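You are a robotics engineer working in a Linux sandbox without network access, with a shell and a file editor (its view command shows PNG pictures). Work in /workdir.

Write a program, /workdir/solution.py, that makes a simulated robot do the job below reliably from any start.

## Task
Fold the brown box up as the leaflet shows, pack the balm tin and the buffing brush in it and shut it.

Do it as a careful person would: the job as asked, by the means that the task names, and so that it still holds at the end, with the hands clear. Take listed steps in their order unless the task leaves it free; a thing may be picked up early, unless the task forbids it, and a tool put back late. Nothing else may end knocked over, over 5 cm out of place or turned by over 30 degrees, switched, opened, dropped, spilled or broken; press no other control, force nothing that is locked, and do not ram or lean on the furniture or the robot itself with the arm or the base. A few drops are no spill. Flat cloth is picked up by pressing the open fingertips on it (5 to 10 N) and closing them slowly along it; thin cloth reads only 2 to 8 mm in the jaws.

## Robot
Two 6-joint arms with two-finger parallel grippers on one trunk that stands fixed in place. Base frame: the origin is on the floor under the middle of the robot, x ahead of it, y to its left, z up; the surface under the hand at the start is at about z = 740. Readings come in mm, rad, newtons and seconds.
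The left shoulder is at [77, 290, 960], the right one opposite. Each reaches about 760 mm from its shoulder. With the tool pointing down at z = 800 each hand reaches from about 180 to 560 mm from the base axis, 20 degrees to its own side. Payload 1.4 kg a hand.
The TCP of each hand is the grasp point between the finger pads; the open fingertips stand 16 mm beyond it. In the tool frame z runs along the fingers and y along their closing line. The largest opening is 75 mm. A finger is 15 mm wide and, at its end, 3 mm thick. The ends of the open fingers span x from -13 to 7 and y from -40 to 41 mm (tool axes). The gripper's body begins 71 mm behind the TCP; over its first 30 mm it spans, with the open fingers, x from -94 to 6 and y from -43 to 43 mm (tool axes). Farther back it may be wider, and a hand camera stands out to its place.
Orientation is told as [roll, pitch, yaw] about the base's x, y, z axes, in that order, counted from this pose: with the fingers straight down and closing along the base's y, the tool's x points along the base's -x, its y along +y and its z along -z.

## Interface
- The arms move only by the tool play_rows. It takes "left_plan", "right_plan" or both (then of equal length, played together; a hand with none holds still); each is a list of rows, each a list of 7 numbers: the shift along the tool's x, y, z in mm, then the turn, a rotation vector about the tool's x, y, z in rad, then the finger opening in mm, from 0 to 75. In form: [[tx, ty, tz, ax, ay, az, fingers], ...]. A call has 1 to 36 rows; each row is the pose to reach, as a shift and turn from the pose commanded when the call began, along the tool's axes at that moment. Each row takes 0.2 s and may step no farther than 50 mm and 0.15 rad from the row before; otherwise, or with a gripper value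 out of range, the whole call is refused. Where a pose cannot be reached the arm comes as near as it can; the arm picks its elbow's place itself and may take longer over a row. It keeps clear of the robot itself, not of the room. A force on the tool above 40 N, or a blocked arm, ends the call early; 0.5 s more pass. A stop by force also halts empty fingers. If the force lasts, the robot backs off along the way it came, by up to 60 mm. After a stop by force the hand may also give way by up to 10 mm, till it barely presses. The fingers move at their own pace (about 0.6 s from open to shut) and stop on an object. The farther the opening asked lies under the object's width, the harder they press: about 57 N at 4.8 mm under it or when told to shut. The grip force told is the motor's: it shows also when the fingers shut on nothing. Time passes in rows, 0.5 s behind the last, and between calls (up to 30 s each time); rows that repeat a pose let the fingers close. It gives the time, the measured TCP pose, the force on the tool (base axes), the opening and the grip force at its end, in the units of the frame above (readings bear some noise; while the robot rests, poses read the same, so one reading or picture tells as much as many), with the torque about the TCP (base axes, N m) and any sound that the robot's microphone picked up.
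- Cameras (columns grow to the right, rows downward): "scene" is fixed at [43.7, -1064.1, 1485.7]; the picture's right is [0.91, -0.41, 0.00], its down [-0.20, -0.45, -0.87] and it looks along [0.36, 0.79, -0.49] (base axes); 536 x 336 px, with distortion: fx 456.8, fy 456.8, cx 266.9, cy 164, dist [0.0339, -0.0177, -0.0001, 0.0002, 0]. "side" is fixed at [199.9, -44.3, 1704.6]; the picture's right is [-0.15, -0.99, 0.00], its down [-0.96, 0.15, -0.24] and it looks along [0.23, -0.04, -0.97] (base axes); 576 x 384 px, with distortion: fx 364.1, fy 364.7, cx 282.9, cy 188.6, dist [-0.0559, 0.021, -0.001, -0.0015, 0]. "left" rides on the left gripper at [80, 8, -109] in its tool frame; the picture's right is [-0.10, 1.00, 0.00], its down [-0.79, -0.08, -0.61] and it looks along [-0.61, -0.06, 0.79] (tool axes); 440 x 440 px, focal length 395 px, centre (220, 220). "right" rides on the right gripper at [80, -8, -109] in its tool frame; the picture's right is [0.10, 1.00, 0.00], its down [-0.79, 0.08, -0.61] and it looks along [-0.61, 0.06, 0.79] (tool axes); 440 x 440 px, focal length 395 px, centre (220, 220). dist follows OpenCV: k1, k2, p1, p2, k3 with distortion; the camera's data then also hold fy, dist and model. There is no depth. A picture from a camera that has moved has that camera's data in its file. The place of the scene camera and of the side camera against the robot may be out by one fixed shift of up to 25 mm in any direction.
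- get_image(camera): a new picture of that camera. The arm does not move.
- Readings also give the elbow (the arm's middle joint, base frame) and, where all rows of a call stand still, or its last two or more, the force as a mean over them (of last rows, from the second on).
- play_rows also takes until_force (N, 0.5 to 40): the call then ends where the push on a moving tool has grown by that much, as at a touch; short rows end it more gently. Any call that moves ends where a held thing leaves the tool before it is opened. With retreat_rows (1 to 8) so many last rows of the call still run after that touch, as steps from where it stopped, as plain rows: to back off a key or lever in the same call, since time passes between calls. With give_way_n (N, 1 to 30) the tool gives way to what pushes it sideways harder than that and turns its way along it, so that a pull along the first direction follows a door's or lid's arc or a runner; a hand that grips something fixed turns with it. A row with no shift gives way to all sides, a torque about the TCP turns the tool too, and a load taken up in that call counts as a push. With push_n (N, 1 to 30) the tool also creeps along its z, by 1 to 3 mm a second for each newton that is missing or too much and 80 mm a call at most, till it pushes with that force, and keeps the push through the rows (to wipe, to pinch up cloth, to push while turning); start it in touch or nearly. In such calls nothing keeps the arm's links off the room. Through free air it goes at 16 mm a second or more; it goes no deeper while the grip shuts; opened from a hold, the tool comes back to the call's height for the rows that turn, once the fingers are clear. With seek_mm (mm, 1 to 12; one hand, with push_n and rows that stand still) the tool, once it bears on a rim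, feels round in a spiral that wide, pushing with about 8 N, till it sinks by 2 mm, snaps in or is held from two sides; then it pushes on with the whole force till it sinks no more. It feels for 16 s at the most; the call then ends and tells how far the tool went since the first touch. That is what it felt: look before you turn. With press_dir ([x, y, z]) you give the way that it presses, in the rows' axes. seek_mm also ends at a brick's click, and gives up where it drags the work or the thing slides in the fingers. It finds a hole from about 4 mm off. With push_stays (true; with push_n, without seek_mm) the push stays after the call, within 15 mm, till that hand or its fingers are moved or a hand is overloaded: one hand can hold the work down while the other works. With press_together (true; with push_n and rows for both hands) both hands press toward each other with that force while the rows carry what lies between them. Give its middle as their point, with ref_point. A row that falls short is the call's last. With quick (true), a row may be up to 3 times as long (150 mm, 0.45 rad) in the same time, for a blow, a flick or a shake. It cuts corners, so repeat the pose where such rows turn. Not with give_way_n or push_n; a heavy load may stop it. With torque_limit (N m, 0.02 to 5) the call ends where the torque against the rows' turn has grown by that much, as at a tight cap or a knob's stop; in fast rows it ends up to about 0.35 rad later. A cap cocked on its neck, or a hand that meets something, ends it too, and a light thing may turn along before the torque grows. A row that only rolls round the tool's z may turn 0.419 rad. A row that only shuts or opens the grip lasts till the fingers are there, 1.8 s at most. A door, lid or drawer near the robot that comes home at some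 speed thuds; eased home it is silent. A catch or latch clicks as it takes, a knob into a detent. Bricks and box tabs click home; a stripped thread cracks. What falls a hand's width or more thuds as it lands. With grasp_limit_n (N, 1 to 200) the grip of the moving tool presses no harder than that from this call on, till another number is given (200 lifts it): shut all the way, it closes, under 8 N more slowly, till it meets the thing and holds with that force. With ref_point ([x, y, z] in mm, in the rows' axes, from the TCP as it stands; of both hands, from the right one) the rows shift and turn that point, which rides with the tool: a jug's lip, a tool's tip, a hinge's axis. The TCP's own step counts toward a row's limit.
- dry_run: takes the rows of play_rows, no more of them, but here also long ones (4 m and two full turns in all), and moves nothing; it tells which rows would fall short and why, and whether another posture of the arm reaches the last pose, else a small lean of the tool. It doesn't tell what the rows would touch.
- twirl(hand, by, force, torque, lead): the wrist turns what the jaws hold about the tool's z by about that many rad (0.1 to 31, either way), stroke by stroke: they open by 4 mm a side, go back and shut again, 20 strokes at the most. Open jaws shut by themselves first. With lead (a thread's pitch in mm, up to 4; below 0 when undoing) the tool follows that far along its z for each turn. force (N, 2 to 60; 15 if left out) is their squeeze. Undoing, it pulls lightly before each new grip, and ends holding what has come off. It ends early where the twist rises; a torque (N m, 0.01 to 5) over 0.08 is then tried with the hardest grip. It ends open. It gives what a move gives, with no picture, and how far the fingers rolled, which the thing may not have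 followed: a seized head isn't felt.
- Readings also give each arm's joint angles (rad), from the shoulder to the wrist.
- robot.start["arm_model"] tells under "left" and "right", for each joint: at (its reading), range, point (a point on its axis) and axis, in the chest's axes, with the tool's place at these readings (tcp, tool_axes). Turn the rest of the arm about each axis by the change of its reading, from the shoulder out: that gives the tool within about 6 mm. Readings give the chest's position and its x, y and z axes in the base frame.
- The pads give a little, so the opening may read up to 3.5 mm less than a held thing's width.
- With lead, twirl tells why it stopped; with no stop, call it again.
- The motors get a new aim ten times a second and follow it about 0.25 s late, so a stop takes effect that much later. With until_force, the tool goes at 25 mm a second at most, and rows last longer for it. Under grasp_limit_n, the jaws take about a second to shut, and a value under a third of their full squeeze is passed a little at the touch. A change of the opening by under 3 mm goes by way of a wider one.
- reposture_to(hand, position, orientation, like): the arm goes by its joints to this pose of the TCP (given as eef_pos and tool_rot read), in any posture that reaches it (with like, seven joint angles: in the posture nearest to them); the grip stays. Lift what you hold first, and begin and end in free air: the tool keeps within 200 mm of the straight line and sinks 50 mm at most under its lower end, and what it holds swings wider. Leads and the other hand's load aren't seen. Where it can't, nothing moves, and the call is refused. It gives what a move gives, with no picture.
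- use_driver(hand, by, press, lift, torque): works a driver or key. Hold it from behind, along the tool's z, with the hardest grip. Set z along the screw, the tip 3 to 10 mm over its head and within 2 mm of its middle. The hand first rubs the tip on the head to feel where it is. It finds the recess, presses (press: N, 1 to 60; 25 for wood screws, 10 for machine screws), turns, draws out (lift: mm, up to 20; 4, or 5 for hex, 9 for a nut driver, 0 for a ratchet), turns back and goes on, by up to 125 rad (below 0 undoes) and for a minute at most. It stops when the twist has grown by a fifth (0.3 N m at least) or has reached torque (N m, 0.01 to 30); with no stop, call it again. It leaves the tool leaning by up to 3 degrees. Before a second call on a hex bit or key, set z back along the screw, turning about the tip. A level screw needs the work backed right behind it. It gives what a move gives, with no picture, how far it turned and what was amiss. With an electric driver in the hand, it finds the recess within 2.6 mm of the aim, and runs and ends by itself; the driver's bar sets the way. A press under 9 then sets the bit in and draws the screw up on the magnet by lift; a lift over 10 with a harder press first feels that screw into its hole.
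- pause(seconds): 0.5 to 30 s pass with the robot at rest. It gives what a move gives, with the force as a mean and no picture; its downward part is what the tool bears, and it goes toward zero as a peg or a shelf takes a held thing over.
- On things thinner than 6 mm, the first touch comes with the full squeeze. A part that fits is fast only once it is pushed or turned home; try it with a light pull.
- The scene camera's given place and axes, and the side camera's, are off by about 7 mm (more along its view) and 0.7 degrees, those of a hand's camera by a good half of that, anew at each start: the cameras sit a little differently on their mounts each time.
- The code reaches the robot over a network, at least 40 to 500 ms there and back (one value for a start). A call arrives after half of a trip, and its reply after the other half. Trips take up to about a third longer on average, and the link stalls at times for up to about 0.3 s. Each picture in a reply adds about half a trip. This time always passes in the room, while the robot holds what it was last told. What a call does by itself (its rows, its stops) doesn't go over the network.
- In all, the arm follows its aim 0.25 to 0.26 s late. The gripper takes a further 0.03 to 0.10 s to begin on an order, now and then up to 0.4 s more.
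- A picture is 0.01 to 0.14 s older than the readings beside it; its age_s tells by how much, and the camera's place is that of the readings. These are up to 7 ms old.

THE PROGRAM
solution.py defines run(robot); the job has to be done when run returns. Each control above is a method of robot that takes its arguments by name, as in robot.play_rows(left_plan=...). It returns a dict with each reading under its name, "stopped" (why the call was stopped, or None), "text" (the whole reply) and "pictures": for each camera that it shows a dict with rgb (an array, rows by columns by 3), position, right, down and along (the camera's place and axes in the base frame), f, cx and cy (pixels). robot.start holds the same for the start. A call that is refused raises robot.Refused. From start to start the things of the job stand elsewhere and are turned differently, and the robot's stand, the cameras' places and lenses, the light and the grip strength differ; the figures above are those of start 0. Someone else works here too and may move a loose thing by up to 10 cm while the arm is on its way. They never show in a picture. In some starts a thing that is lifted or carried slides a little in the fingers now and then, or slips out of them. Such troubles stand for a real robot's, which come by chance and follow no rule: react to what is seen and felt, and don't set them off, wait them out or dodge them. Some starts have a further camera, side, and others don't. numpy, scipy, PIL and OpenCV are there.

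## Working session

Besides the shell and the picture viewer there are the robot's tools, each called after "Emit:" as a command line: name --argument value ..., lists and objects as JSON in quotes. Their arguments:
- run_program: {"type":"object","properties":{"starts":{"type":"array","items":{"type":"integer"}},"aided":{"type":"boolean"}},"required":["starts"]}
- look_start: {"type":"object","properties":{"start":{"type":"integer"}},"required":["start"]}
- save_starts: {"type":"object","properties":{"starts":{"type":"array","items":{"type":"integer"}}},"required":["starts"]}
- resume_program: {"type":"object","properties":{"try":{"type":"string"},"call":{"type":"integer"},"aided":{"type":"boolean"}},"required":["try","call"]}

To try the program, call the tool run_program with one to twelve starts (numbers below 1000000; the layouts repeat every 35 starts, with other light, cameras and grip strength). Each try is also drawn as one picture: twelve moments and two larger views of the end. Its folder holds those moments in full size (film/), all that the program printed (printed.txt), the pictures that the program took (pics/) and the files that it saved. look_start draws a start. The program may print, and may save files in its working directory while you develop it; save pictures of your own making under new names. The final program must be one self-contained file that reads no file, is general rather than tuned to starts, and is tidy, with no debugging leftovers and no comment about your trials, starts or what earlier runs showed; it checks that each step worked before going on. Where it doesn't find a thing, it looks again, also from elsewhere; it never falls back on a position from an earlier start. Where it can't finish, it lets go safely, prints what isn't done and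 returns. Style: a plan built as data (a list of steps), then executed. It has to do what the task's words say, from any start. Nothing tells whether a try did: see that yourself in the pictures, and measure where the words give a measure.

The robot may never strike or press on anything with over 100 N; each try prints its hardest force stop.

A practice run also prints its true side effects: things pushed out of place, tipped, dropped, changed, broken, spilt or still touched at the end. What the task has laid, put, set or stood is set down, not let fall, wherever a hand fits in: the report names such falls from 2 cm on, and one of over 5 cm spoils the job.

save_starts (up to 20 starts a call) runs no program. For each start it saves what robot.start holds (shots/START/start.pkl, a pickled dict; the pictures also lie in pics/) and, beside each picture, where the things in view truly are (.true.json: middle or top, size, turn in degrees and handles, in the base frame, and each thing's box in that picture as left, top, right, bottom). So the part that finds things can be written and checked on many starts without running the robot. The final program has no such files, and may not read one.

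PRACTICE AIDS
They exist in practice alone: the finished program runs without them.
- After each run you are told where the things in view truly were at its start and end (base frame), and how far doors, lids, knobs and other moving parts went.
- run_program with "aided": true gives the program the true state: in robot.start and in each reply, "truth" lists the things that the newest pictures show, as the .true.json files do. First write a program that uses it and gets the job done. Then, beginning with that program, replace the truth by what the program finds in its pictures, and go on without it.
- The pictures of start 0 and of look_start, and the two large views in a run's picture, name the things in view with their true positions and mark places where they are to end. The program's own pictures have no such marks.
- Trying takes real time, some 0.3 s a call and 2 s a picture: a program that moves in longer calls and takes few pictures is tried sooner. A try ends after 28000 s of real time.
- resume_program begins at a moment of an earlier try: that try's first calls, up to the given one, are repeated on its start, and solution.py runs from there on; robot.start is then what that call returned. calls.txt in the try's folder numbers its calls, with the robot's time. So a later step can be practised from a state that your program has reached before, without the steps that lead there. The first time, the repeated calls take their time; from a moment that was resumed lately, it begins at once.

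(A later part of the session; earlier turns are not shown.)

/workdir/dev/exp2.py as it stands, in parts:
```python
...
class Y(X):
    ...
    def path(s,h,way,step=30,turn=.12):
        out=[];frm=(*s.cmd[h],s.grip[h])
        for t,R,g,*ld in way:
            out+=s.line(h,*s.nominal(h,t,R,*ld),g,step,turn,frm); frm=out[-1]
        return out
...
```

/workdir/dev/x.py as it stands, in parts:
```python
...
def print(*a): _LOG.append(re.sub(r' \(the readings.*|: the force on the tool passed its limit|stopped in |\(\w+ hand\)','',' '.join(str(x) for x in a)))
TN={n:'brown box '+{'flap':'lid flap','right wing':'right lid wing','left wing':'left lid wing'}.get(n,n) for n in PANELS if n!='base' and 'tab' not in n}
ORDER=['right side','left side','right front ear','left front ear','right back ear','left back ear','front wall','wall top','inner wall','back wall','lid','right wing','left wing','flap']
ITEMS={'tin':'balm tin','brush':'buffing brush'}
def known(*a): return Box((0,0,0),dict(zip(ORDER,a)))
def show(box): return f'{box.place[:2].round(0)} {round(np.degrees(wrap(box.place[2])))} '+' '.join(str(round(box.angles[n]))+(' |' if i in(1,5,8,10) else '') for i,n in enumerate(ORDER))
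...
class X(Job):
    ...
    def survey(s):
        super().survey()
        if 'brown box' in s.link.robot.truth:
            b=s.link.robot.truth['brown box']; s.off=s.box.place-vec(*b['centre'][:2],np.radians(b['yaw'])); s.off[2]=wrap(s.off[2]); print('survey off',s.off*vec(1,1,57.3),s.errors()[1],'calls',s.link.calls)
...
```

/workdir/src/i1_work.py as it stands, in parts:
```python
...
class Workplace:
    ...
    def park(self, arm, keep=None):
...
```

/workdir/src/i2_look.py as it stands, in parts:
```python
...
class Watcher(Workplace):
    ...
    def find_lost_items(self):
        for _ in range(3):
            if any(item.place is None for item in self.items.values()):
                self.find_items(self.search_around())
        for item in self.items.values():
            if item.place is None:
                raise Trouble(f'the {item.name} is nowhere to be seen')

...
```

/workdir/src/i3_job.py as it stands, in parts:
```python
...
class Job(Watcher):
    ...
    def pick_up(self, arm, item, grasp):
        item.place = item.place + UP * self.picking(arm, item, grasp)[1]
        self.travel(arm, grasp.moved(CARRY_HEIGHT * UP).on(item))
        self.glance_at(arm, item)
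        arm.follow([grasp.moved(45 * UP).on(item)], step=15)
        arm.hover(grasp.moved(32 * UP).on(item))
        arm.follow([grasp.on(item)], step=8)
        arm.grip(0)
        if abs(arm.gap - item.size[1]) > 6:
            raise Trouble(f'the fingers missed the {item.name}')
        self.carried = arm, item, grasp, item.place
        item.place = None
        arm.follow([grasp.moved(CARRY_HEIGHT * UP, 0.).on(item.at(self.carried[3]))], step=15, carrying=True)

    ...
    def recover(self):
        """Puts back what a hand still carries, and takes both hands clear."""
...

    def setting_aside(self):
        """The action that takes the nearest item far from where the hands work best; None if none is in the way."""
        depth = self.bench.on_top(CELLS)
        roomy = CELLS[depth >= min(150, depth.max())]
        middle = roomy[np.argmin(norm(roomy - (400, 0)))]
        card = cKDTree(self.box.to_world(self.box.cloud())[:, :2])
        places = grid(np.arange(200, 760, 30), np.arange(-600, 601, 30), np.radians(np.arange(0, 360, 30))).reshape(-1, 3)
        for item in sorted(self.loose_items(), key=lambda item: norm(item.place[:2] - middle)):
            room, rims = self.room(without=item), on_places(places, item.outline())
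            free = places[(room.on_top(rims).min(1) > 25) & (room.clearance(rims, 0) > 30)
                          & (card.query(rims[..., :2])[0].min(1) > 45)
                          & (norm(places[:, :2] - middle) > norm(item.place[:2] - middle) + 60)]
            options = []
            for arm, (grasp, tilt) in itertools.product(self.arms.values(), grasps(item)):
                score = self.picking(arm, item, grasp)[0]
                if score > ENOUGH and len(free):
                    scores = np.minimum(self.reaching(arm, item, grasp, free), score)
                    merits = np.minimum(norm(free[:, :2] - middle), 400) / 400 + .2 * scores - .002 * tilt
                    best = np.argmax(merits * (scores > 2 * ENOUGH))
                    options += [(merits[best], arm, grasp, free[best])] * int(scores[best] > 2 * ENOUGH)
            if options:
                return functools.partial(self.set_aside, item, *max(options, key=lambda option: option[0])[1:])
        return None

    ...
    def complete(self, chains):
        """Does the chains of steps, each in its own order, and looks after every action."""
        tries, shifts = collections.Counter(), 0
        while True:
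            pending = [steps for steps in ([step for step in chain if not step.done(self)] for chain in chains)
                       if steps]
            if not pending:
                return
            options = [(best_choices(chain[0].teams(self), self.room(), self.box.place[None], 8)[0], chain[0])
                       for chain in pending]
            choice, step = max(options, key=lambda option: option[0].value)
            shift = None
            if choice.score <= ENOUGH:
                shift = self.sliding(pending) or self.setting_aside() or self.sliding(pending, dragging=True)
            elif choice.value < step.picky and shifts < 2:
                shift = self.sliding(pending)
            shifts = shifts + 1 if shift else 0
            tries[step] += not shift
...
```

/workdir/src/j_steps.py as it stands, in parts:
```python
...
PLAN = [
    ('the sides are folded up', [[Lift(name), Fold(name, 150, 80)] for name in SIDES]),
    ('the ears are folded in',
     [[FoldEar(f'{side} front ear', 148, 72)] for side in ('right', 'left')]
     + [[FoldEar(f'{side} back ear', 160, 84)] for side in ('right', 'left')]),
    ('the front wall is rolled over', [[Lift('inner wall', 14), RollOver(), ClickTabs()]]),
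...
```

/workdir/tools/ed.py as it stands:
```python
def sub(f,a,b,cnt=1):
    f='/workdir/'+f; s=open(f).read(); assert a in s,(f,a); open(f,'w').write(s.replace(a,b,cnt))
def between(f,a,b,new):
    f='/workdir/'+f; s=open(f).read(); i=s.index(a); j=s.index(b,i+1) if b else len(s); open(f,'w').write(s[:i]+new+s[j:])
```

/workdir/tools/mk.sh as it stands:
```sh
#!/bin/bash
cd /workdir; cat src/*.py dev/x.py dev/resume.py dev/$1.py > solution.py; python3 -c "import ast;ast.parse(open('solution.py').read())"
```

```bash
cd /workdir && cat src/d_arm.py src/g_plan.py
```

```text
# ---------------------------------------------------------------- moving the arms


class Way:
    """A waypoint of the fingers' ends: place, tool axes, opening, and the force they are to exert at an offset."""

    def __init__(self, tip, axes, gap, force=0 * UP, offset=0 * UP):
        self.tip, self.axes, self.gap, self.force, self.offset = tip, axes, gap, force, offset

    def moved(self, shift=0 * UP, gap=None, force=0 * UP):
        return Way(self.tip + shift, self.axes, self.gap if gap is None else gap, force, self.offset)

    def back(self, distance, gap=None):
        return self.moved(-distance * self.axes[:, 2], gap)

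    def on(self, thing):
        """From a thing's axes into the world's."""
        axes = thing.axes
        return Way(thing.to_world(self.tip), axes @ self.axes, self.gap, axes @ self.force, axes @ self.offset)

    def seen_from(self, thing):
        return Way(thing.to_own(self.tip), thing.axes.T @ self.axes, self.gap)

    def balls(self, hand):
        balls = tool_balls(hand, self.gap)
        return self.tip + (balls[:, :3] - TIP) @ self.axes.T, balls[:, 3]


def subdivided(start, rows, step):
    """Rows of (TCP, axes, opening), with more put in so that none is longer than step mm."""
    tcp, axes = start
    fine = []
    for goal, goal_axes, gap in rows:
        spin = turn_vector(goal_axes @ axes.T)
        count = int(max(norm(goal - tcp) / step, norm(spin) / .14)) + 1
        fine += [(tcp + (goal - tcp) * t, turn(spin * t) @ axes, gap) for t in np.arange(1, count + 1) / count]
        tcp, axes = goal, goal_axes
    return fine


def camera_pose(picture):
    axes = np.c_[picture['right'], picture['down'], picture['along']]
    return vec(*picture['position']), Rotation.from_matrix(axes).as_matrix()


class Arm:
    def __init__(self, link, name):
        self.link, self.name = link, name
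        self.cal = CAL_MEAN.copy()
        self.aim = self.reading()
        self.aim_gap = min(self.gap, 75.)
        position, axes = camera_pose(link.reply['pictures'].get(name) or link.picture(name))
        self.mount = (position - self.aim[0]) @ self.aim[1], self.aim[1].T @ axes

    def read(self, what):
        return np.array(self.link.reply[f'{self.name}_{what}'], float)

    def reading(self):
        return self.read('eef_pos'), Rotation.from_euler('xyz', self.read('tool_rot')).as_matrix() @ HAND_DOWN

    @property
    def gap(self):
        return float(self.read('finger_gap'))

    @property
    def force(self):
        return self.read('contact_force')

    @property
    def q(self):
        return self.nearest_posture(*self.reading())

    def nearest_posture(self, tcp, axes):
        """A pose is told more finely than the joints' angles, but only these tell the posture for sure."""
        q, told = solve(self.name, tcp, axes), self.read('joint angles')[[0, 1, 3, 4, 5, 6]]
        return q if abs(q - told).max() < .1 else told

    def now(self):
        tcp, axes = true_pose(self.name, self.cal, self.q)
        return Way(tcp + axes @ TIP, axes, self.aim_gap)

    def posture_behind(self, position, axes):
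        """The joint readings that go with a camera pose as the robot tells it."""
        axes = axes @ self.mount[1].T
        return self.nearest_posture(position - axes @ self.mount[0], axes)

    def true_mount(self, cal):
        return self.mount[0] + cal[6:9], turn(cal[9:12] / 1000) @ self.mount[1]

    def true_camera(self, q, cal):
        (tcp, axes), (position, own) = true_pose(self.name, cal, q), self.true_mount(cal)
        return tcp + axes @ position, axes @ own

    def balls(self):
        """Balls that fill the whole arm as it stands."""
        centres, radii, points = arm_balls(self.name, true_angles(self.name, self.cal, self.q), round(self.gap))
        return np.vstack([centres, np.linspace(points[1], points[2], 6)]), np.r_[radii, [45] * 6]

    def posture(self, way):
        """The joint angles to ask for, so that the fingers truly get to the waypoint and exert its force."""
        goal = way.tip - way.axes @ TIP
        tcp, axes = goal, way.axes
        for _ in range(3):
            q = solve(self.name, tcp, axes)
            if joint_room(q) < -.08:
                raise Trouble(f'a place is out of the {self.name} arm\'s reach')
            true_tcp, true_axes = true_pose(self.name, self.cal, q)
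            tcp, axes = tcp + goal - true_tcp, way.axes @ true_axes.T @ axes
        _, _, points, joint_axes = chain(self.name, q)
        torque = (joint_axes * np.cross(way.tip + way.offset - points, way.force)).sum(1) / 1000
        return np.clip(q + torque * (1 / STIFFNESS + FLEX), Q_LOW + .002, Q_HIGH - .002)

    def play(self, rows, carrying=False, **options):
        """Runs rows of (TCP, axes, opening). Card that slips from between the fingers ends them only when carrying."""
        slips = 0
        while rows:
            rows = subdivided(self.aim, rows, 46.)
            part = rows[:36]
            tcp, axes = self.aim
            plan = [[*(axes.T @ (p - tcp)), *turn_vector(axes.T @ r), gap] for p, r, gap in part]
            reply = self.link.call('play_rows', **{self.name + '_plan': np.array(plan, float).tolist()}, **options)
            self.aim, self.aim_gap = part[-1][:2], part[-1][2]
            slipped = re.search(r'row (\d+).*held thing left', reply['stopped'] or '')
            short = re.search('.*short by.*', reply['text'])
            if reply['stopped'] or short and norm(self.reading()[0] - self.aim[0]) > 25:
                self.aim, self.aim_gap = self.reading(), min(self.gap, 75.)
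                slips += 1
                if carrying or not slipped or slips > 15:
                    raise Trouble(f'the {self.name} arm stopped ({reply["stopped"] or short[0]})')
            rows = rows[int(slipped[1]) - 1 if slipped else 36:]

    def follow(self, ways, step=30., **options):
        """Goes straight from waypoint to waypoint, by at most step mm a row."""
        rows = [(*chain(self.name, self.posture(way))[:2], way.gap) for way in ways]
        self.play(subdivided(self.aim, rows, step), **options)

    def track(self, ways, step=8., most=10.):
        """Goes from waypoint to waypoint, and makes up at each for what friction or a load left the hand short."""
        extra = 0 * UP
        for way in ways:
            self.follow([way.moved(extra, force=way.force)] * 2, step)
            extra = np.clip(extra + way.tip - self.now().tip, -most, most)

    def swing(self, postures, gap, **options):
        """Goes from posture to posture by the joints."""
        rows = []
        for a, b in zip(postures, postures[1:]):
            for count in range(1, 200):
                tcp, axes = chain(self.name, np.linspace(a, b, count + 1))[:2]
                spin = turn_vector(axes[1:] @ np.swapaxes(axes[:-1], 1, 2))
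                if norm(np.diff(tcp, axis=0)).max() < 42 and norm(spin).max() < .135:
                    break
            rows += [(p, r, gap) for p, r in zip(tcp[1:], axes[1:])]
        self.play(rows, **options)

    def grip(self, gap, rows=3, **options):
        self.play([(*self.aim, gap)] * rows, **options)

    def settle(self):
        """In free air: counts further moves from where the hand has got to."""
        self.aim = self.reading()

    def downward(self, force):
        """The options of a call that keeps pressing straight down. The arm's give makes it aim a little askew."""
        _, _, points, joint_axes = chain(self.name, self.q)
        levers = np.cross(joint_axes, self.now().tip - points)
        give = unit(-(levers[:, 2] / STIFFNESS) @ levers)
        return dict(push_n=-force * give[2], press_dir=(self.aim[1].T @ give).tolist())

    def hover(self, way, step=10., **options):
        """In free air: gets to a waypoint, and creeps on while friction leaves the hand aside of it."""
        for _ in range(4):
            self.follow([way] * 2, step, **options)
            self.settle()
            if norm((self.now().tip - way.tip) * vec(1, 1, .6)) < 2.5:
                break

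    def land(self, way, force):
        """Sets the fingers down from just above, and presses."""
        self.hover(way.moved(8 * UP))
        self.follow([way.moved(3 * UP), way.moved(force=-UP * 3), way.moved(force=-UP * force * .5)])
        self.grip(way.gap, 8, **self.downward(force))

    def unload(self):
        """Stays in place, but stops pressing on whatever the hand bears on."""
        self.settle()
        if norm(self.force) > 9:
            way = self.now()
            self.follow([way.moved(force=self.force * part) for part in (.3, .6, .85)], step=10)
            self.settle()

    def rise(self, height):
        """Takes the hand up from whatever it bears on: straight, as far as the joints allow."""
        self.unload()
        way = self.now()
        ways = [way.moved(part * UP) for part in np.arange(height, 0, -12)[::-1]]
        ways = list(itertools.takewhile(lambda up: joint_room(solve_tip(self.name, up.tip, up.axes)) > 0, ways))
        self.follow(ways, step=13)
        self.settle()
        rest = height - 12 * len(ways)
        for out in (0, -30, -60, 30) if rest > 0 else ():
            if joint_room(raised(self.q, rest, out)) > -.01:
                self.swing([self.q, raised(self.q, rest, out)], way.gap)
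                self.settle()
                break


class Link:
    """The robot, its latest reply, and the number of clicks heard."""

    def __init__(self, robot):
        self.robot, self.reply = robot, robot.start
        self.clicks = 0

    def call(self, control, **arguments):
        try:
            self.reply = getattr(self.robot, control)(**arguments)
        except self.robot.Refused as refusal:
            raise Trouble(f'{control} was refused: {refusal}') from None
        self.clicks += sum(line.count('click') for line in self.reply['text'].splitlines() if 'heard' in line)
        return self.reply

    def wait(self, seconds):
        self.call('pause', seconds=seconds)

    def picture(self, camera):
        return self.robot.get_image(camera=camera)['pictures'][camera]


# ---------------------------------------------------------------- choosing hands, postures and the box's place

ENOUGH = .2     # of scores: 0 is at some limit, 1 is well clear of all
HOVER = 50.     # from this height a hand comes down to hold the card


class Move:
    """One way for a hand to do its part: key waypoints, the points that need table under them, and details."""

    def __init__(self, how, keys, cost=0., feet=((0, 0),), limit=1.):
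        self.how, self.keys, self.cost, self.limit = how, keys, cost, limit
        self.feet = np.array([vec(*foot[:2], 0) for foot in feet])


def clear_moves(hand, moves, cloud, margin=2.):
    """The moves whose hand keeps off the table and off the points, the fingers' ends aside."""
    tree = cKDTree(np.vstack([cloud[cloud[:, 2] > 2 * CARD], -999 * UP]))
    kept = []
    for move in moves:
        centres, radii = (np.array(part) for part in zip(*(key.balls(hand) for key in move.keys)))
        if ((centres[..., 2] - radii)[:, :-2].min() > margin
                and (tree.query(centres, distance_upper_bound=60)[0] - radii).min() > margin):
            kept.append(move)
    return kept


class Moves:
    """A hand's moves for one purpose, rated together for many places of the thing they belong to."""

    def __init__(self, arm, moves):
        self.arm, self.hand, self.moves = arm, arm.name, moves
        self.tips = np.array([[key.tip for key in move.keys] for move in moves])
        self.axes = np.array([[key.axes for key in move.keys] for move in moves])
        self.feet = np.array([move.feet for move in moves])
        self.costs, self.limits = np.array([(move.cost, move.limit) for move in moves]).T
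        self.gap = max(key.gap for key in moves[0].keys)

    def balls(self):
        balls = tool_balls(self.hand, self.gap)
        return self.tips[:, :, None] + (balls[:, :3] - TIP) @ np.swapaxes(self.axes, -1, -2), balls[:, 3]

    def rate(self, room, places):
        """Scores [place, move] and postures [place, move, key, 6]."""
        tips, axes = on_places(places, self.tips), about(2, places[:, 2, None, None]) @ self.axes
        readings = rough_readings(self.hand, self.arm.cal, tips, axes)
        scores = np.minimum.reduce([(joint_room(readings).min(-1) - .01) / .24,
                                    np.nan_to_num(readings[..., 2].min(-1) - Q_LOW[2] - .1) / .55,
                                    room.on_top(on_places(places, self.feet)).min(-1) / 25,
                                    np.broadcast_to(self.limits, tips.shape[:2])])
        reached = scores > 0
        q = np.full(readings.shape, np.nan)
        if reached.any():
            q[reached] = solve_tip(self.hand, tips[reached], axes[reached])
            q = np.where(np.isnan(q), readings, q)
            centres, radii, points = arm_balls(self.hand, q[reached], self.gap)
            wrist = (centres[..., :ARM_BALLS, 2] - radii[:ARM_BALLS]).min(-1) - TABLE - 20
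            clearance = np.minimum.reduce([body_room(centres, radii, points) + 6, wrist,
                                           room.clearance(centres, radii) - 2])
            scores[reached] = np.minimum(scores[reached], clearance.min(-1) / 25)
        return scores, q


class Choice:
    def __init__(self, score, value, arm=None, move=None, aids=()):
        self.score, self.value, self.arm, self.move, self.aids = score, value, arm, move, aids


class Team:
    """The moves of the working hand and, for each duty of the other, its moves and the keys during which it lasts."""

    def __init__(self, arm, helper, moves, duties=()):
        self.usable = bool(moves) and all(aids for aids, _ in duties)
        if not self.usable:
            return
        self.work = Moves(arm, moves)
        self.duties = []
        centres, radii = self.work.balls()
        for aids, during in duties:
            aid = Moves(helper, aids)
            aid_centres, aid_radii = aid.balls()
            apart = [np.minimum(mutual_room(aid_centres[:, 0], aid_radii, own.reshape(-1, 3), np.tile(radii, len(own))),
                                mutual_room(aid_centres[:, -1, None], aid_radii, own[[0, -1]], radii).min(1))
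                     for own in centres[:, during]]
            self.duties.append((aid, during, self.apart_score(np.array(apart))))

    @staticmethod
    def apart_score(clearance):
        return np.minimum((clearance - 4) / 24, 1)

    def choices(self, room, places, tries):
        """The best choice for each place."""
        scores, q = self.work.rate(room, places)
        best = [Choice(-1., -1.)] * len(places)
        hopeful = np.flatnonzero(scores.max(1) > 0)
        if not len(hopeful):
            return best
        rated = [aid.rate(room, places[hopeful]) for aid, _, _ in self.duties]
        for row, place in enumerate(hopeful):
            pairs = [np.minimum(apart, aid_scores[row]) for (_, _, apart), (aid_scores, _) in zip(self.duties, rated)]
            values = np.minimum.reduce([scores[place]] + [pair.max(1) for pair in pairs]) - self.work.costs
            for move in np.argsort(-values)[:tries]:
                if values[move] <= max(best[place].value, -.3):
                    break
                score, cost, aids = scores[place, move], self.work.costs[move], []
                for (aid, during, _), pair, (_, aid_q) in zip(self.duties, pairs, rated):
                    few = np.argsort(aid.costs - pair[move])[:3 * tries]
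                    own = arm_balls(self.work.hand, q[place, move, during], self.work.gap)
                    others = arm_balls(aid.hand, aid_q[row, few][:, [0, -1], None], aid.gap)
                    apart = np.nan_to_num(mutual_room(*own[:2], *others[:2]), nan=-99)
                    apart = np.minimum(apart[:, 0].min(1), apart[:, 1, [0, -1]].min(1))
                    both = np.minimum(pair[move, few], self.apart_score(apart))
                    pick = np.argmax(both - aid.costs[few])
                    score, cost = min(score, both[pick]), cost + aid.costs[few[pick]]
                    aids.append(aid.moves[few[pick]])
                if score > 0 and score - cost > best[place].value:
                    best[place] = Choice(score, score - cost, self.work.arm, self.work.moves[move], aids)
        return best


def best_choices(teams, room, places, tries=2):
    options = [[Choice(-1., -1.)] * len(places)] + [team.choices(room, places, tries) for team in teams if team.usable]
    return [max(choices, key=lambda choice: choice.value) for choices in zip(*options)]


class Routes:
    """The cheapest ways to slide the box, hold by hold, from where it is to all places of a lattice. Only a grip
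    can turn it; fingers that press on it cannot."""

    STRIDE, TURNS, REGRIP = 25., 36, 500.

    def __init__(self, room, box, handles):
        self.room, self.box = room, box
        x, y, yaw = box.place
        xs, ys = x + self.STRIDE * np.arange(-20, 21), y + self.STRIDE * np.arange(-36, 37)
        xs, ys = xs[(xs > min(200, x - 1)) & (xs < max(700, x + 1))], ys[abs(ys) < max(500, abs(y) + 1)]
        lattice = grid(xs, ys, yaw + 2 * np.pi * np.arange(self.TURNS) / self.TURNS)
        places = lattice.reshape(-1, 3)
        fit = np.concatenate([room.fit(box, part) for part in np.array_split(places, 20)])
        start = np.argmin(norm(places - box.place))
        self.least_fit = min(fit[start] - 3, 0)
        free = fit >= self.least_fit
        self.places, self.fit = places[free], fit[free]
        index = np.where(free, np.cumsum(free) - 1, -1)
        self.start, count = index[start], len(self.places)
        index = index.reshape(lattice.shape[:3])
        index = np.pad(index, ((1, 1), (1, 1), (0, 0)), constant_values=-1)
        shifts = list(itertools.product((1, 0, -1), repeat=3))[:13]
        a, b = np.tile(index.ravel(), 13), np.concatenate([np.roll(index, shift, (0, 1, 2)).ravel() for shift in shifts])
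        a, b, length = (part[(a >= 0) & (b >= 0)] for part in (a, b, np.repeat(norm(shifts), index.size)))
        straight = self.places[a, 2] == self.places[b, 2]
        length *= self.STRIDE * (1 + np.maximum(15 - self.fit[b], 0) / 8)
        a, b, length, straight = np.r_[a, b], np.r_[b, a], np.r_[length, length], np.r_[straight, straight]
        self.layers, edges = [None], [(a[:0], a[:0], length[:0])]
        for arm, move, takes in handles:
            scores = Moves(arm, [move]).rate(room, self.places)[0][:, 0]
            layer = count * len(self.layers)
            both = (scores[a] > ENOUGH) & (scores[b] > ENOUGH) & (straight | isinstance(move.how, Grip))
            edges.append((layer + a[both], layer + b[both], (length * (2 - scores[b]))[both]))
            ends = np.flatnonzero(scores > .5)
            spots = np.flatnonzero(scores > np.where(np.arange(count) == self.start, ENOUGH, .5))
            taking = Moves(arm, takes)
            scores = taking.rate(room, self.places[spots])[0]
            costs = np.where(scores > np.where(spots == self.start, ENOUGH, .5)[:, None], taking.costs, np.inf)
            here = takes[np.argmin(costs[spots == self.start].sum(0))]
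            self.layers.append((arm, move, here.how))
            spots, costs = (part[np.isfinite(costs.min(1))] for part in (spots, costs.min(1)))
            edges.append((spots, layer + spots, self.REGRIP * (.5 + costs)))
            edges.append((layer + ends, ends, np.full(len(ends), self.REGRIP / 2)))
        tails, heads, weights = (np.concatenate(part) for part in zip(*edges))
        graph = csr_matrix((weights, (tails, heads)), (count * len(self.layers),) * 2)
        costs, self.previous = dijkstra(graph, True, self.start, return_predecessors=True)
        self.costs = costs[:count]

    def first_leg(self, goal):
        """The arm, its hold and the places of the first leg on the way to the goal."""
        nodes = [goal]
        while nodes[0] != self.start:
            nodes.insert(0, self.previous[nodes[0]])
        layers, spots = np.divmod(nodes[1:], len(self.places))
        arm, move, hold = self.layers[layers[0]]
        places = self.places[spots[:np.argmax(layers == 0)]]
        places[:, 2] = self.box.place[2] + np.unwrap(places[:, 2] - self.box.place[2])
        return arm, hold, self.straightened(Moves(arm, [move]), places)

    def straightened(self, moves, places):
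        for last in range(len(places) - 1, 0, -1):
            line = np.linspace(places[0], places[last], 2 * last + 1)
            if last == 1 or (self.room.fit(self.box, line).min() >= min(self.room.fit(self.box, places).min(), 10)
                             and moves.rate(self.room, line)[0].min() > 2 * ENOUGH):
                return np.vstack([line[:-1], self.straightened(moves, places[last:])])
        return places
```

```bash
cd /workdir && export OMP_NUM_THREADS=1 OPENBLAS_NUM_THREADS=1 && cat > src/k_run.py <<'E'


def run(robot):
    job, stages = Job(robot), list(PLAN)
    try:
        job.survey()
        while stages:
            job.complete(stages[0][1])
            print(f'Done: {stages.pop(0)[0]}.')
    except Trouble as trouble:
        print(f'Giving up, as {trouble}. Not done: {"; ".join(title for title, _ in stages)}.')
    job.withdraw()
E
python3 - <<'E'
import sys; sys.path.insert(0,'tools')
from ed import *
sub('src/i3_job.py',"""            if not pending:
                return
""","""            if not pending:
                return
            self.find_lost_items()
""")
sub('src/i3_job.py',"""    def setting_aside(self):""","""    def withdraw(self):
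        try:
            self.recover()
            for arm in self.arms.values():
                self.park(arm)
        except Trouble as trouble:
            print(f'While taking the hands away, {trouble}.')

    def setting_aside(self):""")
sub('src/i3_job.py',"if abs(arm.gap - item.size[1]) > 6:","if not min(item.size) - 5 < arm.gap < item.size[1] + 6:")
E
: > dev/resume.py; cat > dev/f1.py <<'E'
def main(j,L,R):
    j.survey()
    for title,chains in PLAN: j.complete(chains)
    j.withdraw()
E
tools/mk.sh f1; mkdir -p /tmp/snap && rm -rf /tmp/snap/* 
(python3 dev/sim.py 2 3 4 5 6 7 8 9 11 12 13 14 15 16 > /tmp/simA.txt 2>&1 &) ; (python3 dev/sim.py 17 19 20 21 22 24 25 26 27 28 29 31 33 34 > /tmp/simB.txt 2>&1 &)
```

```text
(no output)
```

Emit:
run_program --starts '[35,36,37,39,41,44,46,50,55,61,65,67]' --aided true

```text
start 35: the program ran to its end; ended at 2792 s after 1181 calls; force stops 3, the hardest at 45 N; side effects: none; picture: runs/086_start35/film.png
truly, at the start (base frame, mm): brown box middle [440.0, -101.0, 741.0], turned -148.0 degrees; balm tin middle [366.0, 123.0, 752.0], turned 37.0 degrees; brown box inside top [441.0, -103.0, 743.0], turned -148.0 degrees; buffing brush middle [637.0, 54.0, 754.0], turned 19.0 degrees; brown box inner wall middle [364.0, 19.0, 741.0], turned to 0.0 degrees (shut 90.0, open 0.0); brown box wall top middle [377.0, -1.0, 741.0], turned to -0.0 degrees (shut 90.0, open 0.0); brown box front wall middle [391.0, -22.0, 741.0], turned to -0.0 degrees (shut 90.0, open 0.0); brown box right side middle [344.0, -161.0, 741.0], turned to 0.0 degrees (shut 90.0, open 0.0); brown box right front ear middle [294.0, -81.0, 741.0], turned to -0.0 degrees (shut 90.0, open 0.0); brown box left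 front ear middle [485.0, 39.0, 741.0], turned to -0.0 degrees (shut 90.0, open 0.0); brown box right back ear middle [394.0, -240.0, 741.0], turned to 0.0 degrees (shut 90.0, open 0.0); brown box back wall middle [490.0, -180.0, 741.0], turned to -0.0 degrees (shut 90.0, open 0.0); brown box left side middle [536.0, -41.0, 741.0], turned to 0.0 degrees (shut 90.0, open 0.0); brown box right lid wing middle [450.0, -312.0, 741.0], turned to 0.0 degrees (shut 90.0, open 0.0); brown box lid middle [536.0, -255.0, 741.0], turned to 0.0 degrees (shut 90.0, open 0.0); brown box left back ear middle [585.0, -120.0, 741.0], turned to 0.0 degrees (shut 90.0, open 0.0)
truly, at the end (base frame, mm): brown box middle [390.0, 112.0, 741.0], turned -168.0 degrees; balm tin middle [350.0, 124.0, 755.0], turned -41.0 degrees; buffing brush middle [432.0, 126.0, 757.0], turned -78.0 degrees; buckle tab middle [380.0, -666.0, 755.0], turned -90.0 degrees; strap rest middle [380.0, -668.0, 746.0], turned -90.0 degrees
truly, parts that move: brown box inner wall turns from 90 (shut) to 0 (open) degrees: 0 at the start, 0 to 117.3 on the way, 95.4 at the end; brown box wall top turns from 90 (shut) to 0 (open) degrees: -0 at the start, -0 to 85.3 on the way, 83.6 at the end; brown box front wall turns from 90 (shut) to 0 (open) degrees: -0 at the start, -0.9 to 92 on the way, 89.3 at the end; brown box right side turns from 90 (shut) to 0 (open) degrees: 0 at the start, 0 to 142.1 on the way, 89.4 at the end; brown box right front ear turns from 90 (shut) to 0 (open) degrees: -0 at the start, -12.5 to 146.7 on the way, 89.5 at the end; brown box left front ear turns from 90 (shut) to 0 (open) degrees: -0 at the start, -25.8 to 145.8 on the way, 89.5 at the end; brown box right back ear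 turns from 90 (shut) to 0 (open) degrees: 0 at the start, -12.8 to 152.4 on the way, 89.5 at the end; brown box back wall turns from 90 (shut) to 0 (open) degrees: -0 at the start, -3.6 to 90.7 on the way, 87 at the end

start 36: the program ran to its end; ended at 1736 s after 738 calls; force stops 2, the hardest at 40 N; side effects: none; picture: runs/086_start36/film.png
truly, at the start (base frame, mm): brown box middle [412.0, -324.0, 741.0], turned -2.0 degrees; balm tin middle [268.0, -36.0, 752.0], turned -130.0 degrees; brown box inside top [412.0, -322.0, 743.0], turned -2.0 degrees; buffing brush middle [490.0, 17.0, 754.0], turned -149.0 degrees; brown box left side middle [299.0, -320.0, 741.0], turned to 0.0 degrees (shut 90.0, open 0.0); brown box left back ear middle [302.0, -228.0, 741.0], turned to 0.0 degrees (shut 90.0, open 0.0); brown box left front ear middle [296.0, -416.0, 741.0], turned to -0.0 degrees (shut 90.0, open 0.0); brown box back wall middle [415.0, -231.0, 741.0], turned to -0.0 degrees (shut 90.0, open 0.0); brown box left lid wing middle [315.0, -137.0, 741.0], turned to 0.0 degrees (shut 90.0, open 0.0); brown box front wall middle [409.0, -417.0, 741.0], turned to -0.0 degrees (shut 90.0, open 0.0); brown box wall top middle [408.0, -442.0, 741.0], turned to -0.0 degrees (shut 90.0, open 0.0); brown box inner wall middle [407.0, -467.0, 741.0], turned to 0.0 degrees (shut 90.0, open 0.0); brown box lid middle [418.0, -143.0, 741.0], turned to 0.0 degrees (shut 90.0, open 0.0); brown box right side middle [525.0, -328.0, 741.0], turned to 0.0 degrees (shut 90.0, open 0.0); brown box right back ear middle [528.0, -235.0, 741.0], turned to 0.0 degrees (shut 90.0, open 0.0); brown box right front ear middle [522.0, -423.0,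 741.0], turned to -0.0 degrees (shut 90.0, open 0.0)
truly, at the end (base frame, mm): brown box middle [332.0, -135.0, 741.0], turned -17.0 degrees; balm tin middle [359.0, -166.0, 755.0], turned -31.0 degrees; brown box inside top [332.0, -133.0, 743.0], turned -17.0 degrees; buffing brush middle [296.0, -120.0, 757.0], turned -123.0 degrees; buckle tab middle [280.0, -766.0, 755.0], turned -90.0 degrees; strap rest middle [280.0, -768.0, 746.0], turned -90.0 degrees
truly, parts that move: brown box left side turns from 90 (shut) to 0 (open) degrees: 0 at the start, 0 to 146.9 on the way, 89.6 at the end; brown box left back ear turns from 90 (shut) to 0 (open) degrees: 0 at the start, -25.7 to 159.1 on the way, 89.4 at the end; brown box left front ear turns from 90 (shut) to 0 (open) degrees: -0 at the start, -25.2 to 147 on the way, 89.5 at the end; brown box back wall turns from 90 (shut) to 0 (open) degrees: -0 at the start, -0.7 to 90.8 on the way, 87.2 at the end; brown box left lid wing turns from 90 (shut) to 0 (open) degrees: 0 at the start, 0 to 148.3 on the way, 87.7 at the end; brown box front wall turns from 90 (shut) to 0 (open) degrees: -0 at the start, -1.5 to 90.8 on the way, 89.3 at the end; brown box wall top turns from 90 (shut) to 0 (open) degrees: -0 at the start, -0 to 97.8 on the way, 87.2 at the end; brown box inner wall turns from 90 (shut) to 0 (open) degrees: 0 at the start, 0 to 109.9 on the way, 91.8 at the end

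start 37: the program ran to its end; ended at 1310 s after 617 calls; force stops 0; side effects: none; picture: runs/086_start37/film.png
truly, at the start (base frame, mm): brown box middle [524.0, -291.0, 741.0], turned 158.0 degrees; balm tin middle [473.0, -17.0, 752.0], turned -130.0 degrees; brown box inside top [523.0, -293.0, 743.0], turned 158.0 degrees; buffing brush middle [595.0, -9.0, 754.0], turned -140.0 degrees; brown box right side middle [418.0, -249.0, 741.0], turned to 0.0 degrees (shut 90.0, open 0.0); brown box right back ear middle [385.0, -336.0, 741.0], turned to 0.0 degrees (shut 90.0, open 0.0); brown box right front ear middle [454.0, -161.0, 741.0], turned to -0.0 degrees (shut 90.0, open 0.0); brown box right lid wing middle [360.0, -424.0, 741.0], turned to 0.0 degrees (shut 90.0, open 0.0); brown box back wall middle [489.0, -378.0, 741.0], turned to -0.0 degrees (shut 90.0, open 0.0); brown box front wall middle [558.0, -204.0, 741.0], turned to -0.0 degrees (shut 90.0, open 0.0); brown box wall top middle [567.0, -181.0, 741.0], turned to -0.0 degrees (shut 90.0, open 0.0); brown box lid middle [457.0, -460.0, 741.0], turned to 0.0 degrees (shut 90.0, open 0.0); brown box inner wall middle [576.0, -158.0, 741.0], turned to 0.0 degrees (shut 90.0, open 0.0); brown box lid flap middle [426.0, -537.0, 741.0], turned to 0.0 degrees (shut 90.0, open 0.0); brown box left side middle [629.0, -333.0, 741.0], turned to 0.0 degrees (shut 90.0, open 0.0); brown box left back ear middle [595.0, -419.0, 741.0], turned to 0.0 degrees (shut 90.0, open 0.0)
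truly, at the end (base frame, mm): brown box middle [404.0, -172.0, 741.0], turned -143.0 degrees; balm tin middle [370.0, -187.0, 755.0], turned -93.0 degrees; brown box inside top [405.0, -173.0, 743.0], turned -143.0 degrees; buffing brush middle [600.0, -4.0, 754.0], turned -144.0 degrees; brown box lid middle [502.0, -302.0, 802.0], turned to 0.2 degrees (shut 90.0, open 0.0); brown box left lid wing middle [569.0, -243.0, 817.0], turned to 85.7 degrees (shut 90.0, open 0.0); brown box lid flap middle [534.0, -344.0, 856.0], turned to 65.8 degrees (shut 90.0, open 0.0); brown box left back ear middle [498.0, -185.0, 762.0], turned to 93.1 degrees (shut 90.0, open 0.0); brown box back wall middle [458.0, -243.0, 753.0], turned to 33.5 degrees (shut 90.0, open 0.0); brown box right lid wing middle [428.0, -349.0, 817.0], turned to 87.1 degrees (shut 90.0, open 0.0); brown box right back ear middle [392.0, -267.0, 763.0], turned to 88.3 degrees (shut 90.0, open 0.0); brown box left side middle [477.0, -117.0, 763.0], turned to 91.2 degrees (shut 90.0, open 0.0); brown box wall top middle [363.0, -117.0, 785.0], turned to 86.6 degrees (shut 90.0, open 0.0); brown box right side middle [331.0, -227.0, 763.0], turned to 88.9 degrees (shut 90.0, open 0.0); brown box inner wall middle [365.0, -120.0, 764.0], turned to 92.4 degrees (shut 90.0, open 0.0); brown box front wall middle [361.0, -114.0, 763.0], turned to 89.3 degrees (shut 90.0, open 0.0)
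truly, parts that move: brown box right side turns from 90 (shut) to 0 (open) degrees: 0 at the start, 0 to 147 on the way, 88.9 at the end; brown box right back ear turns from 90 (shut) to 0 (open) degrees: 0 at the start, -26.1 to 150.7 on the way, 88.3 at the end; brown box right front ear turns from 90 (shut) to 0 (open) degrees: -0 at the start, -25.6 to 146.5 on the way, 89.5 at the end; brown box right lid wing turns from 90 (shut) to 0 (open) degrees: 0 at the start, 0 to 148 on the way, 87.1 at the end; brown box back wall turns from 90 (shut) to 0 (open) degrees: -0 at the start, -2.5 to 71 on the way, 33.5 at the end; brown box front wall turns from 90 (shut) to 0 (open) degrees: -0 at the start, -0.3 to 90.6 on the way, 89.3 at the end; brown box wall top turns from 90 (shut) to 0 (open) degrees: -0 at the start, -0.1 to 98.5 on the way, 86.6 at the end; brown box lid turns from 90 (shut) to 0 (open) degrees: 0 at the start, -1.3 to 2.3 on the way, 0.2 at the end
ERR

start 39: the program ran to its end; ended at 1816 s after 728 calls; force stops 2, the hardest at 45 N; side effects: none; picture: runs/086_start39/film.png
truly, at the start (base frame, mm): brown box middle [402.0, -195.0, 741.0], turned 145.0 degrees; balm tin middle [452.0, 48.0, 752.0], turned -75.0 degrees; brown box inside top [401.0, -197.0, 743.0], turned 145.0 degrees; buffing brush middle [592.0, -42.0, 754.0], turned 151.0 degrees; brown box right front ear middle [364.0, -52.0, 741.0], turned to -0.0 degrees (shut 90.0, open 0.0); brown box back wall middle [348.0, -272.0, 741.0], turned to -0.0 degrees (shut 90.0, open 0.0); brown box right side middle [309.0, -130.0, 741.0], turned to 0.0 degrees (shut 90.0, open 0.0); brown box right back ear middle [256.0, -206.0, 741.0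], turned to 0.0 degrees (shut 90.0, open 0.0); brown box lid middle [298.0, -344.0, 741.0], turned to -0.0 degrees (shut 90.0, open 0.0); brown box right lid wing middle [212.0, -287.0, 741.0], turned to 0.0 degrees (shut 90.0, open 0.0); brown box inner wall middle [484.0, -79.0, 741.0], turned to 0.0 degrees (shut 90.0, open 0.0); brown box wall top middle [470.0, -99.0, 741.0], turned to -0.0 degrees (shut 90.0, open 0.0); brown box front wall middle [455.0, -119.0, 741.0], turned to -0.0 degrees (shut 90.0, open 0.0); brown box lid flap middle [250.0, -412.0, 741.0], turned to 0.0 degrees (shut 90.0, open 0.0); brown box left back ear middle [441.0, -336.0, 741.0], turned to 0.0 degrees (shut 90.0, open 0.0); brown box left lid wing middle [381.0, -405.0, 741.0], turned to 0.0 degrees (shut 90.0, open 0.0)
truly, at the end (base frame, mm): brown box middle [360.0, -262.0, 741.0], turned -33.0 degrees; balm tin middle [318.0, -258.0, 755.0], turned -136.0 degrees; brown box inside top [361.0, -261.0, 743.0], turned -33.0 degrees; buffing brush middle [395.0, -288.0, 757.0], turned -121.0 degrees; brown box left lid wing middle [345.0, -124.0, 844.0], turned to 88.4 degrees (shut 90.0, open 0.0); brown box left side middle [283.0, -213.0, 763.0], turned to 89.6 degrees (shut 90.0, open 0.0); brown box left back ear middle [339.0, -170.0, 763.0], turned to 94.4 degrees (shut 90.0, open 0.0); brown box lid flap middle [429.0, -154.0, 906.0], turned to 86.5 degrees (shut 90.0, open 0.0); brown box lid middle [426.0, -160.0, 836.0], turned to 22.4 degrees (shut 90.0, open 0.0); brown box left front ear middle [269.0, -285.0, 763.0], turned to 89.5 degrees (shut 90.0, open 0.0); brown box back wall middle [406.0, -190.0, 758.0], turned to 48.2 degrees (shut 90.0, open 0.0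); brown box wall top middle [323.0, -320.0, 785.0], turned to 88.8 degrees (shut 90.0, open 0.0); brown box inner wall middle [325.0, -317.0, 764.0], turned to 90.3 degrees (shut 90.0, open 0.0); brown box front wall middle [321.0, -323.0, 763.0], turned to 89.3 degrees (shut 90.0, open 0.0); brown box right lid wing middle [492.0, -219.0, 844.0], turned to 88.6 degrees (shut 90.0, open 0.0); brown box right back ear middle [452.0, -243.0, 763.0], turned to 93.3 degrees (shut 90.0, open 0.0)
truly, parts that move: brown box right front ear turns from 90 (shut) to 0 (open) degrees: -0 at the start, -23.4 to 146.6 on the way, 89.6 at the end; brown box back wall turns from 90 (shut) to 0 (open) degrees: -0 at the start, -3 to 91.8 on the way, 48.2 at the end; brown box right side turns from 90 (shut) to 0 (open) degrees: 0 at the start, 0 to 146.2 on the way, 90.4 at the end; brown box right back ear turns from 90 (shut) to 0 (open) degrees: 0 at the start, -23.8 to 157.2 on the way, 93.3 at the end; brown box lid turns from 90 (shut) to 0 (open) degrees: -0 at the start, -1.7 to 45.6 on the way, 22.4 at the end; brown box right lid wing turns from 90 (shut) to 0 (open) degrees: 0 at the start, 0 to 149.5 on the way, 88.6 at the end; brown box inner wall turns from 90 (shut) to 0 (open) degrees: 0 at the start, -1.2 to 108.7 on the way, 90.3 at the end; brown box wall top turns from 90 (shut) to 0 (open) degrees: -0 at the start, -0 to 97.5 on the way, 88.8 at the end
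ERR

start 41: the program ran to its end; ended at 1935 s after 854 calls; force stops 3, the hardest at 47 N; side effects: none; picture: runs/086_start41/film.png
truly, at the start (base frame, mm): brown box middle [479.0, -288.0, 741.0], turned -173.0 degrees; balm tin middle [361.0, -30.0, 752.0], turned 99.0 degrees; brown box inside top [479.0, -290.0, 743.0], turned -173.0 degrees; buffing brush middle [479.0, -36.0, 754.0], turned 34.0 degrees; brown box right side middle [367.0, -302.0, 741.0], turned to 0.0 degrees (shut 90.0, open 0.0); brown box right back ear middle [378.0, -394.0, 741.0], turned to 0.0 degrees (shut 90.0, open 0.0); brown box right front ear middle [355.0, -207.0, 741.0], turned to -0.0 degrees (shut 90.0, open 0.0); brown box right lid wing middle [399.0, -483.0, 741.0], turned to 0.0 degrees (shut 90.0, open 0.0); brown box back wall middle [490.0, -381.0, 741.0], turned to -0.0 degrees (shut 90.0, open 0.0); brown box front wall middle [467.0, -196.0, 741.0], turned to -0.0 degrees (shut 90.0, open 0.0); brown box wall top middle [464.0, -171.0, 741.0], turned to -0.0 degrees (shut 90.0, open 0.0); brown box lid middle [501.0, -468.0, 741.0], turned to 0.0 degrees (shut 90.0, open 0.0); brown box inner wall middle [461.0, -147.0, 741.0], turned to 0.0 degrees (shut 90.0, open 0.0); brown box lid flap middle [511.0, -551.0, 741.0], turned to 0.0 degrees (shut 90.0, open 0.0); brown box left side middle [591.0, -274.0, 741.0], turned to 0.0 degrees (shut 90.0, open 0.0); brown box left back ear middle [602.0, -366.0, 741.0], turned to 0.0 degrees (shut 90.0, open 0.0)
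truly, at the end (base frame, mm): brown box middle [394.0, -123.0, 741.0], turned -6.0 degrees; balm tin middle [357.0, -138.0, 755.0], turned -177.0 degrees; brown box inside top [394.0, -121.0, 743.0], turned -6.0 degrees; buffing brush middle [438.0, -131.0, 757.0], turned 97.0 degrees
truly, parts that move: brown box right side turns from 90 (shut) to 0 (open) degrees: 0 at the start, 0 to 146.6 on the way, 88.9 at the end; brown box right back ear turns from 90 (shut) to 0 (open) degrees: 0 at the start, -24.7 to 150.6 on the way, 89.2 at the end; brown box right front ear turns from 90 (shut) to 0 (open) degrees: -0 at the start, -24.2 to 142.7 on the way, 89.5 at the end; brown box right lid wing turns from 90 (shut) to 0 (open) degrees: 0 at the start, 0 to 145 on the way, 87.1 at the end; brown box back wall turns from 90 (shut) to 0 (open) degrees: -0 at the start, -1.6 to 90.7 on the way, 86.2 at the end; brown box front wall turns from 90 (shut) to 0 (open) degrees: -0 at the start, -0.5 to 90.9 on the way, 89.3 at the end; brown box wall top turns from 90 (shut) to 0 (open) degrees: -0 at the start, -0 to 98.3 on the way, 87.6 at the end; brown box lid turns from 90 (shut) to 0 (open) degrees: 0 at the start, -1 to 84.9 on the way, 84.7 at the end

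start 44: the program ran to its end; ended at 1928 s after 838 calls; force stops 1, the hardest at 41 N; side effects: none; picture: runs/086_start44/film.png
truly, at the start (base frame, mm): brown box middle [475.0, -56.0, 741.0], turned 161.0 degrees; balm tin middle [467.0, 187.0, 752.0], turned -96.0 degrees; brown box inside top [475.0, -58.0, 743.0], turned 161.0 degrees; buffing brush middle [631.0, 160.0, 754.0], turned -67.0 degrees; brown box lid flap middle [389.0, -306.0, 741.0], turned to 0.0 degrees (shut 90.0, open 0.0); buckle tab middle [430.0, -616.0, 755.0], turned -90.0 degrees; strap rest middle [430.0, -618.0, 746.0], turned -90.0 degrees; brown box right lid wing middle [318.0, -196.0, 741.0], turned to 0.0 degrees (shut 90.0, open 0.0); brown box lid middle [416.0, -227.0, 741.0], turned to -0.0 degrees (shut 90.0, open 0.0); brown box left lid wing middle [513.0, -264.0, 741.0], turned to 0.0 degrees (shut 90.0, open 0.0); brown box right back ear middle [338.0, -107.0, 741.0], turned to 0.0 degrees (shut 90.0, open 0.0); brown box back wall middle [445.0, -144.0, 741.0], turned to -0.0 degrees (shut 90.0, open 0.0)
truly, at the end (base frame, mm): brown box middle [437.0, -97.0, 741.0], turned -6.0 degrees; balm tin middle [473.0, -122.0, 755.0], turned -13.0 degrees; brown box inside top [437.0, -95.0, 743.0], turned -6.0 degrees; buffing brush middle [396.0, -87.0, 757.0], turned 86.0 degrees
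truly, parts that move: brown box lid flap turns from 90 (shut) to 0 (open) degrees: 0 at the start, 0 to 123.4 on the way, 87.6 at the end; brown box right lid wing turns from 90 (shut) to 0 (open) degrees: 0 at the start, 0 to 149.7 on the way, 87.3 at the end; brown box lid turns from 90 (shut) to 0 (open) degrees: -0 at the start, -1.4 to 91.5 on the way, 91.5 at the end; brown box left lid wing turns from 90 (shut) to 0 (open) degrees: 0 at the start, 0 to 148.6 on the way, 87.8 at the end; brown box right back ear turns from 90 (shut) to 0 (open) degrees: 0 at the start, -27.6 to 156.6 on the way, 89.3 at the end; brown box back wall turns from 90 (shut) to 0 (open) degrees: -0 at the start, -2.3 to 90.7 on the way, 86.9 at the end; brown box right front ear turns from 90 (shut) to 0 (open) degrees: -0 at the start, -27.1 to 140.2 on the way, 89.5 at the end; brown box inner wall turns from 90 (shut) to 0 (open) degrees: 0 at the start, -0.2 to 122.7 on the way, 95.6 at the end

start 46: the program ran to its end; ended at 1899 s after 759 calls; force stops 2, the hardest at 42 N; side effects: none; picture: runs/086_start46/film.png
truly, at the start (base frame, mm): brown box middle [466.0, -161.0, 741.0], turned 176.0 degrees; balm tin middle [588.0, 85.0, 752.0], turned 172.0 degrees; brown box inside top [466.0, -163.0, 743.0], turned 176.0 degrees; buffing brush middle [467.0, 132.0, 754.0], turned -129.0 degrees; brown box right lid wing middle [350.0, -337.0, 741.0], turned to 0.0 degrees (shut 90.0, open 0.0); buckle tab middle [330.0, -666.0, 755.0], turned -90.0 degrees; strap rest middle [330.0, -668.0, 746.0], turned -90.0 degrees; brown box lid flap middle [447.0, -425.0, 741.0], turned to 0.0 degrees (shut 90.0, open 0.0); brown box lid middle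 [453.0, -342.0, 741.0], turned to 0.0 degrees (shut 90.0, open 0.0); brown box right back ear middle [347.0, -245.0, 741.0], turned to 0.0 degrees (shut 90.0, open 0.0); brown box back wall middle [459.0, -254.0, 741.0], turned to -0.0 degrees (shut 90.0, open 0.0); brown box left lid wing middle [556.0, -352.0, 741.0], turned to 0.0 degrees (shut 90.0, open 0.0); brown box right side middle [353.0, -153.0, 741.0], turned to 0.0 degrees (shut 90.0, open 0.0)
truly, at the end (base frame, mm): brown box middle [361.0, 74.0, 741.0], turned 179.0 degrees; balm tin middle [323.0, 76.0, 755.0], turned 94.0 degrees; brown box inside top [361.0, 72.0, 743.0], turned 179.0 degrees; buffing brush middle [405.0, 62.0, 757.0], turned -90.0 degrees; buckle tab middle [330.0, -666.0, 755.0], turned -90.0 degrees; strap rest middle [330.0, -668.0, 746.0], turned -90.0 degrees
truly, parts that move: brown box right lid wing turns from 90 (shut) to 0 (open) degrees: 0 at the start, 0 to 147.8 on the way, 87.5 at the end; brown box lid flap turns from 90 (shut) to 0 (open) degrees: 0 at the start, 0 to 131.4 on the way, 86.8 at the end; brown box lid turns from 90 (shut) to 0 (open) degrees: 0 at the start, -1.1 to 92.7 on the way, 92.6 at the end; brown box right back ear turns from 90 (shut) to 0 (open) degrees: 0 at the start, -25.9 to 158.1 on the way, 89.3 at the end; brown box back wall turns from 90 (shut) to 0 (open) degrees: -0 at the start, -1.2 to 90.7 on the way, 87 at the end; brown box left lid wing turns from 90 (shut) to 0 (open) degrees: 0 at the start, 0 to 149.2 on the way, 88.6 at the end; brown box right side turns from 90 (shut) to 0 (open) degrees: 0 at the start, 0 to 146.9 on the way, 89.4 at the end; brown box right front ear turns from 90 (shut) to 0 (open)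 degrees: -0 at the start, -25.4 to 146.3 on the way, 89.5 at the end

start 50: the program ran to its end; ended at 1327 s after 603 calls; force stops 0; side effects: none; picture: runs/086_start50/film.png
truly, at the start (base frame, mm): brown box middle [518.0, -192.0, 741.0], turned -4.0 degrees; balm tin middle [422.0, 124.0, 752.0], turned -159.0 degrees; brown box inside top [518.0, -190.0, 743.0], turned -4.0 degrees; buffing brush middle [716.0, 70.0, 754.0], turned -27.0 degrees; buckle tab middle [430.0, -666.0, 755.0], turned -90.0 degrees; strap rest middle [430.0, -668.0, 746.0], turned -90.0 degrees; brown box left front ear middle [398.0, -278.0, 741.0], turned to -0.0 degrees (shut 90.0, open 0.0); brown box inner wall middle [508.0, -334.0, 741.0], turned to 0.0 degrees (shut 90.0, open 0.0); brown box wall top middle [509.0, -310.0, 741.0], turned to -0.0 degrees (shut 90.0, open 0.0); brown box front wall middle [511.0, -285.0, 741.0], turned to -0.0 degrees (shut 90.0, open 0.0); brown box left side middle [405.0, -183.0, 741.0], turned to 0.0 degrees (shut 90.0, open 0.0)
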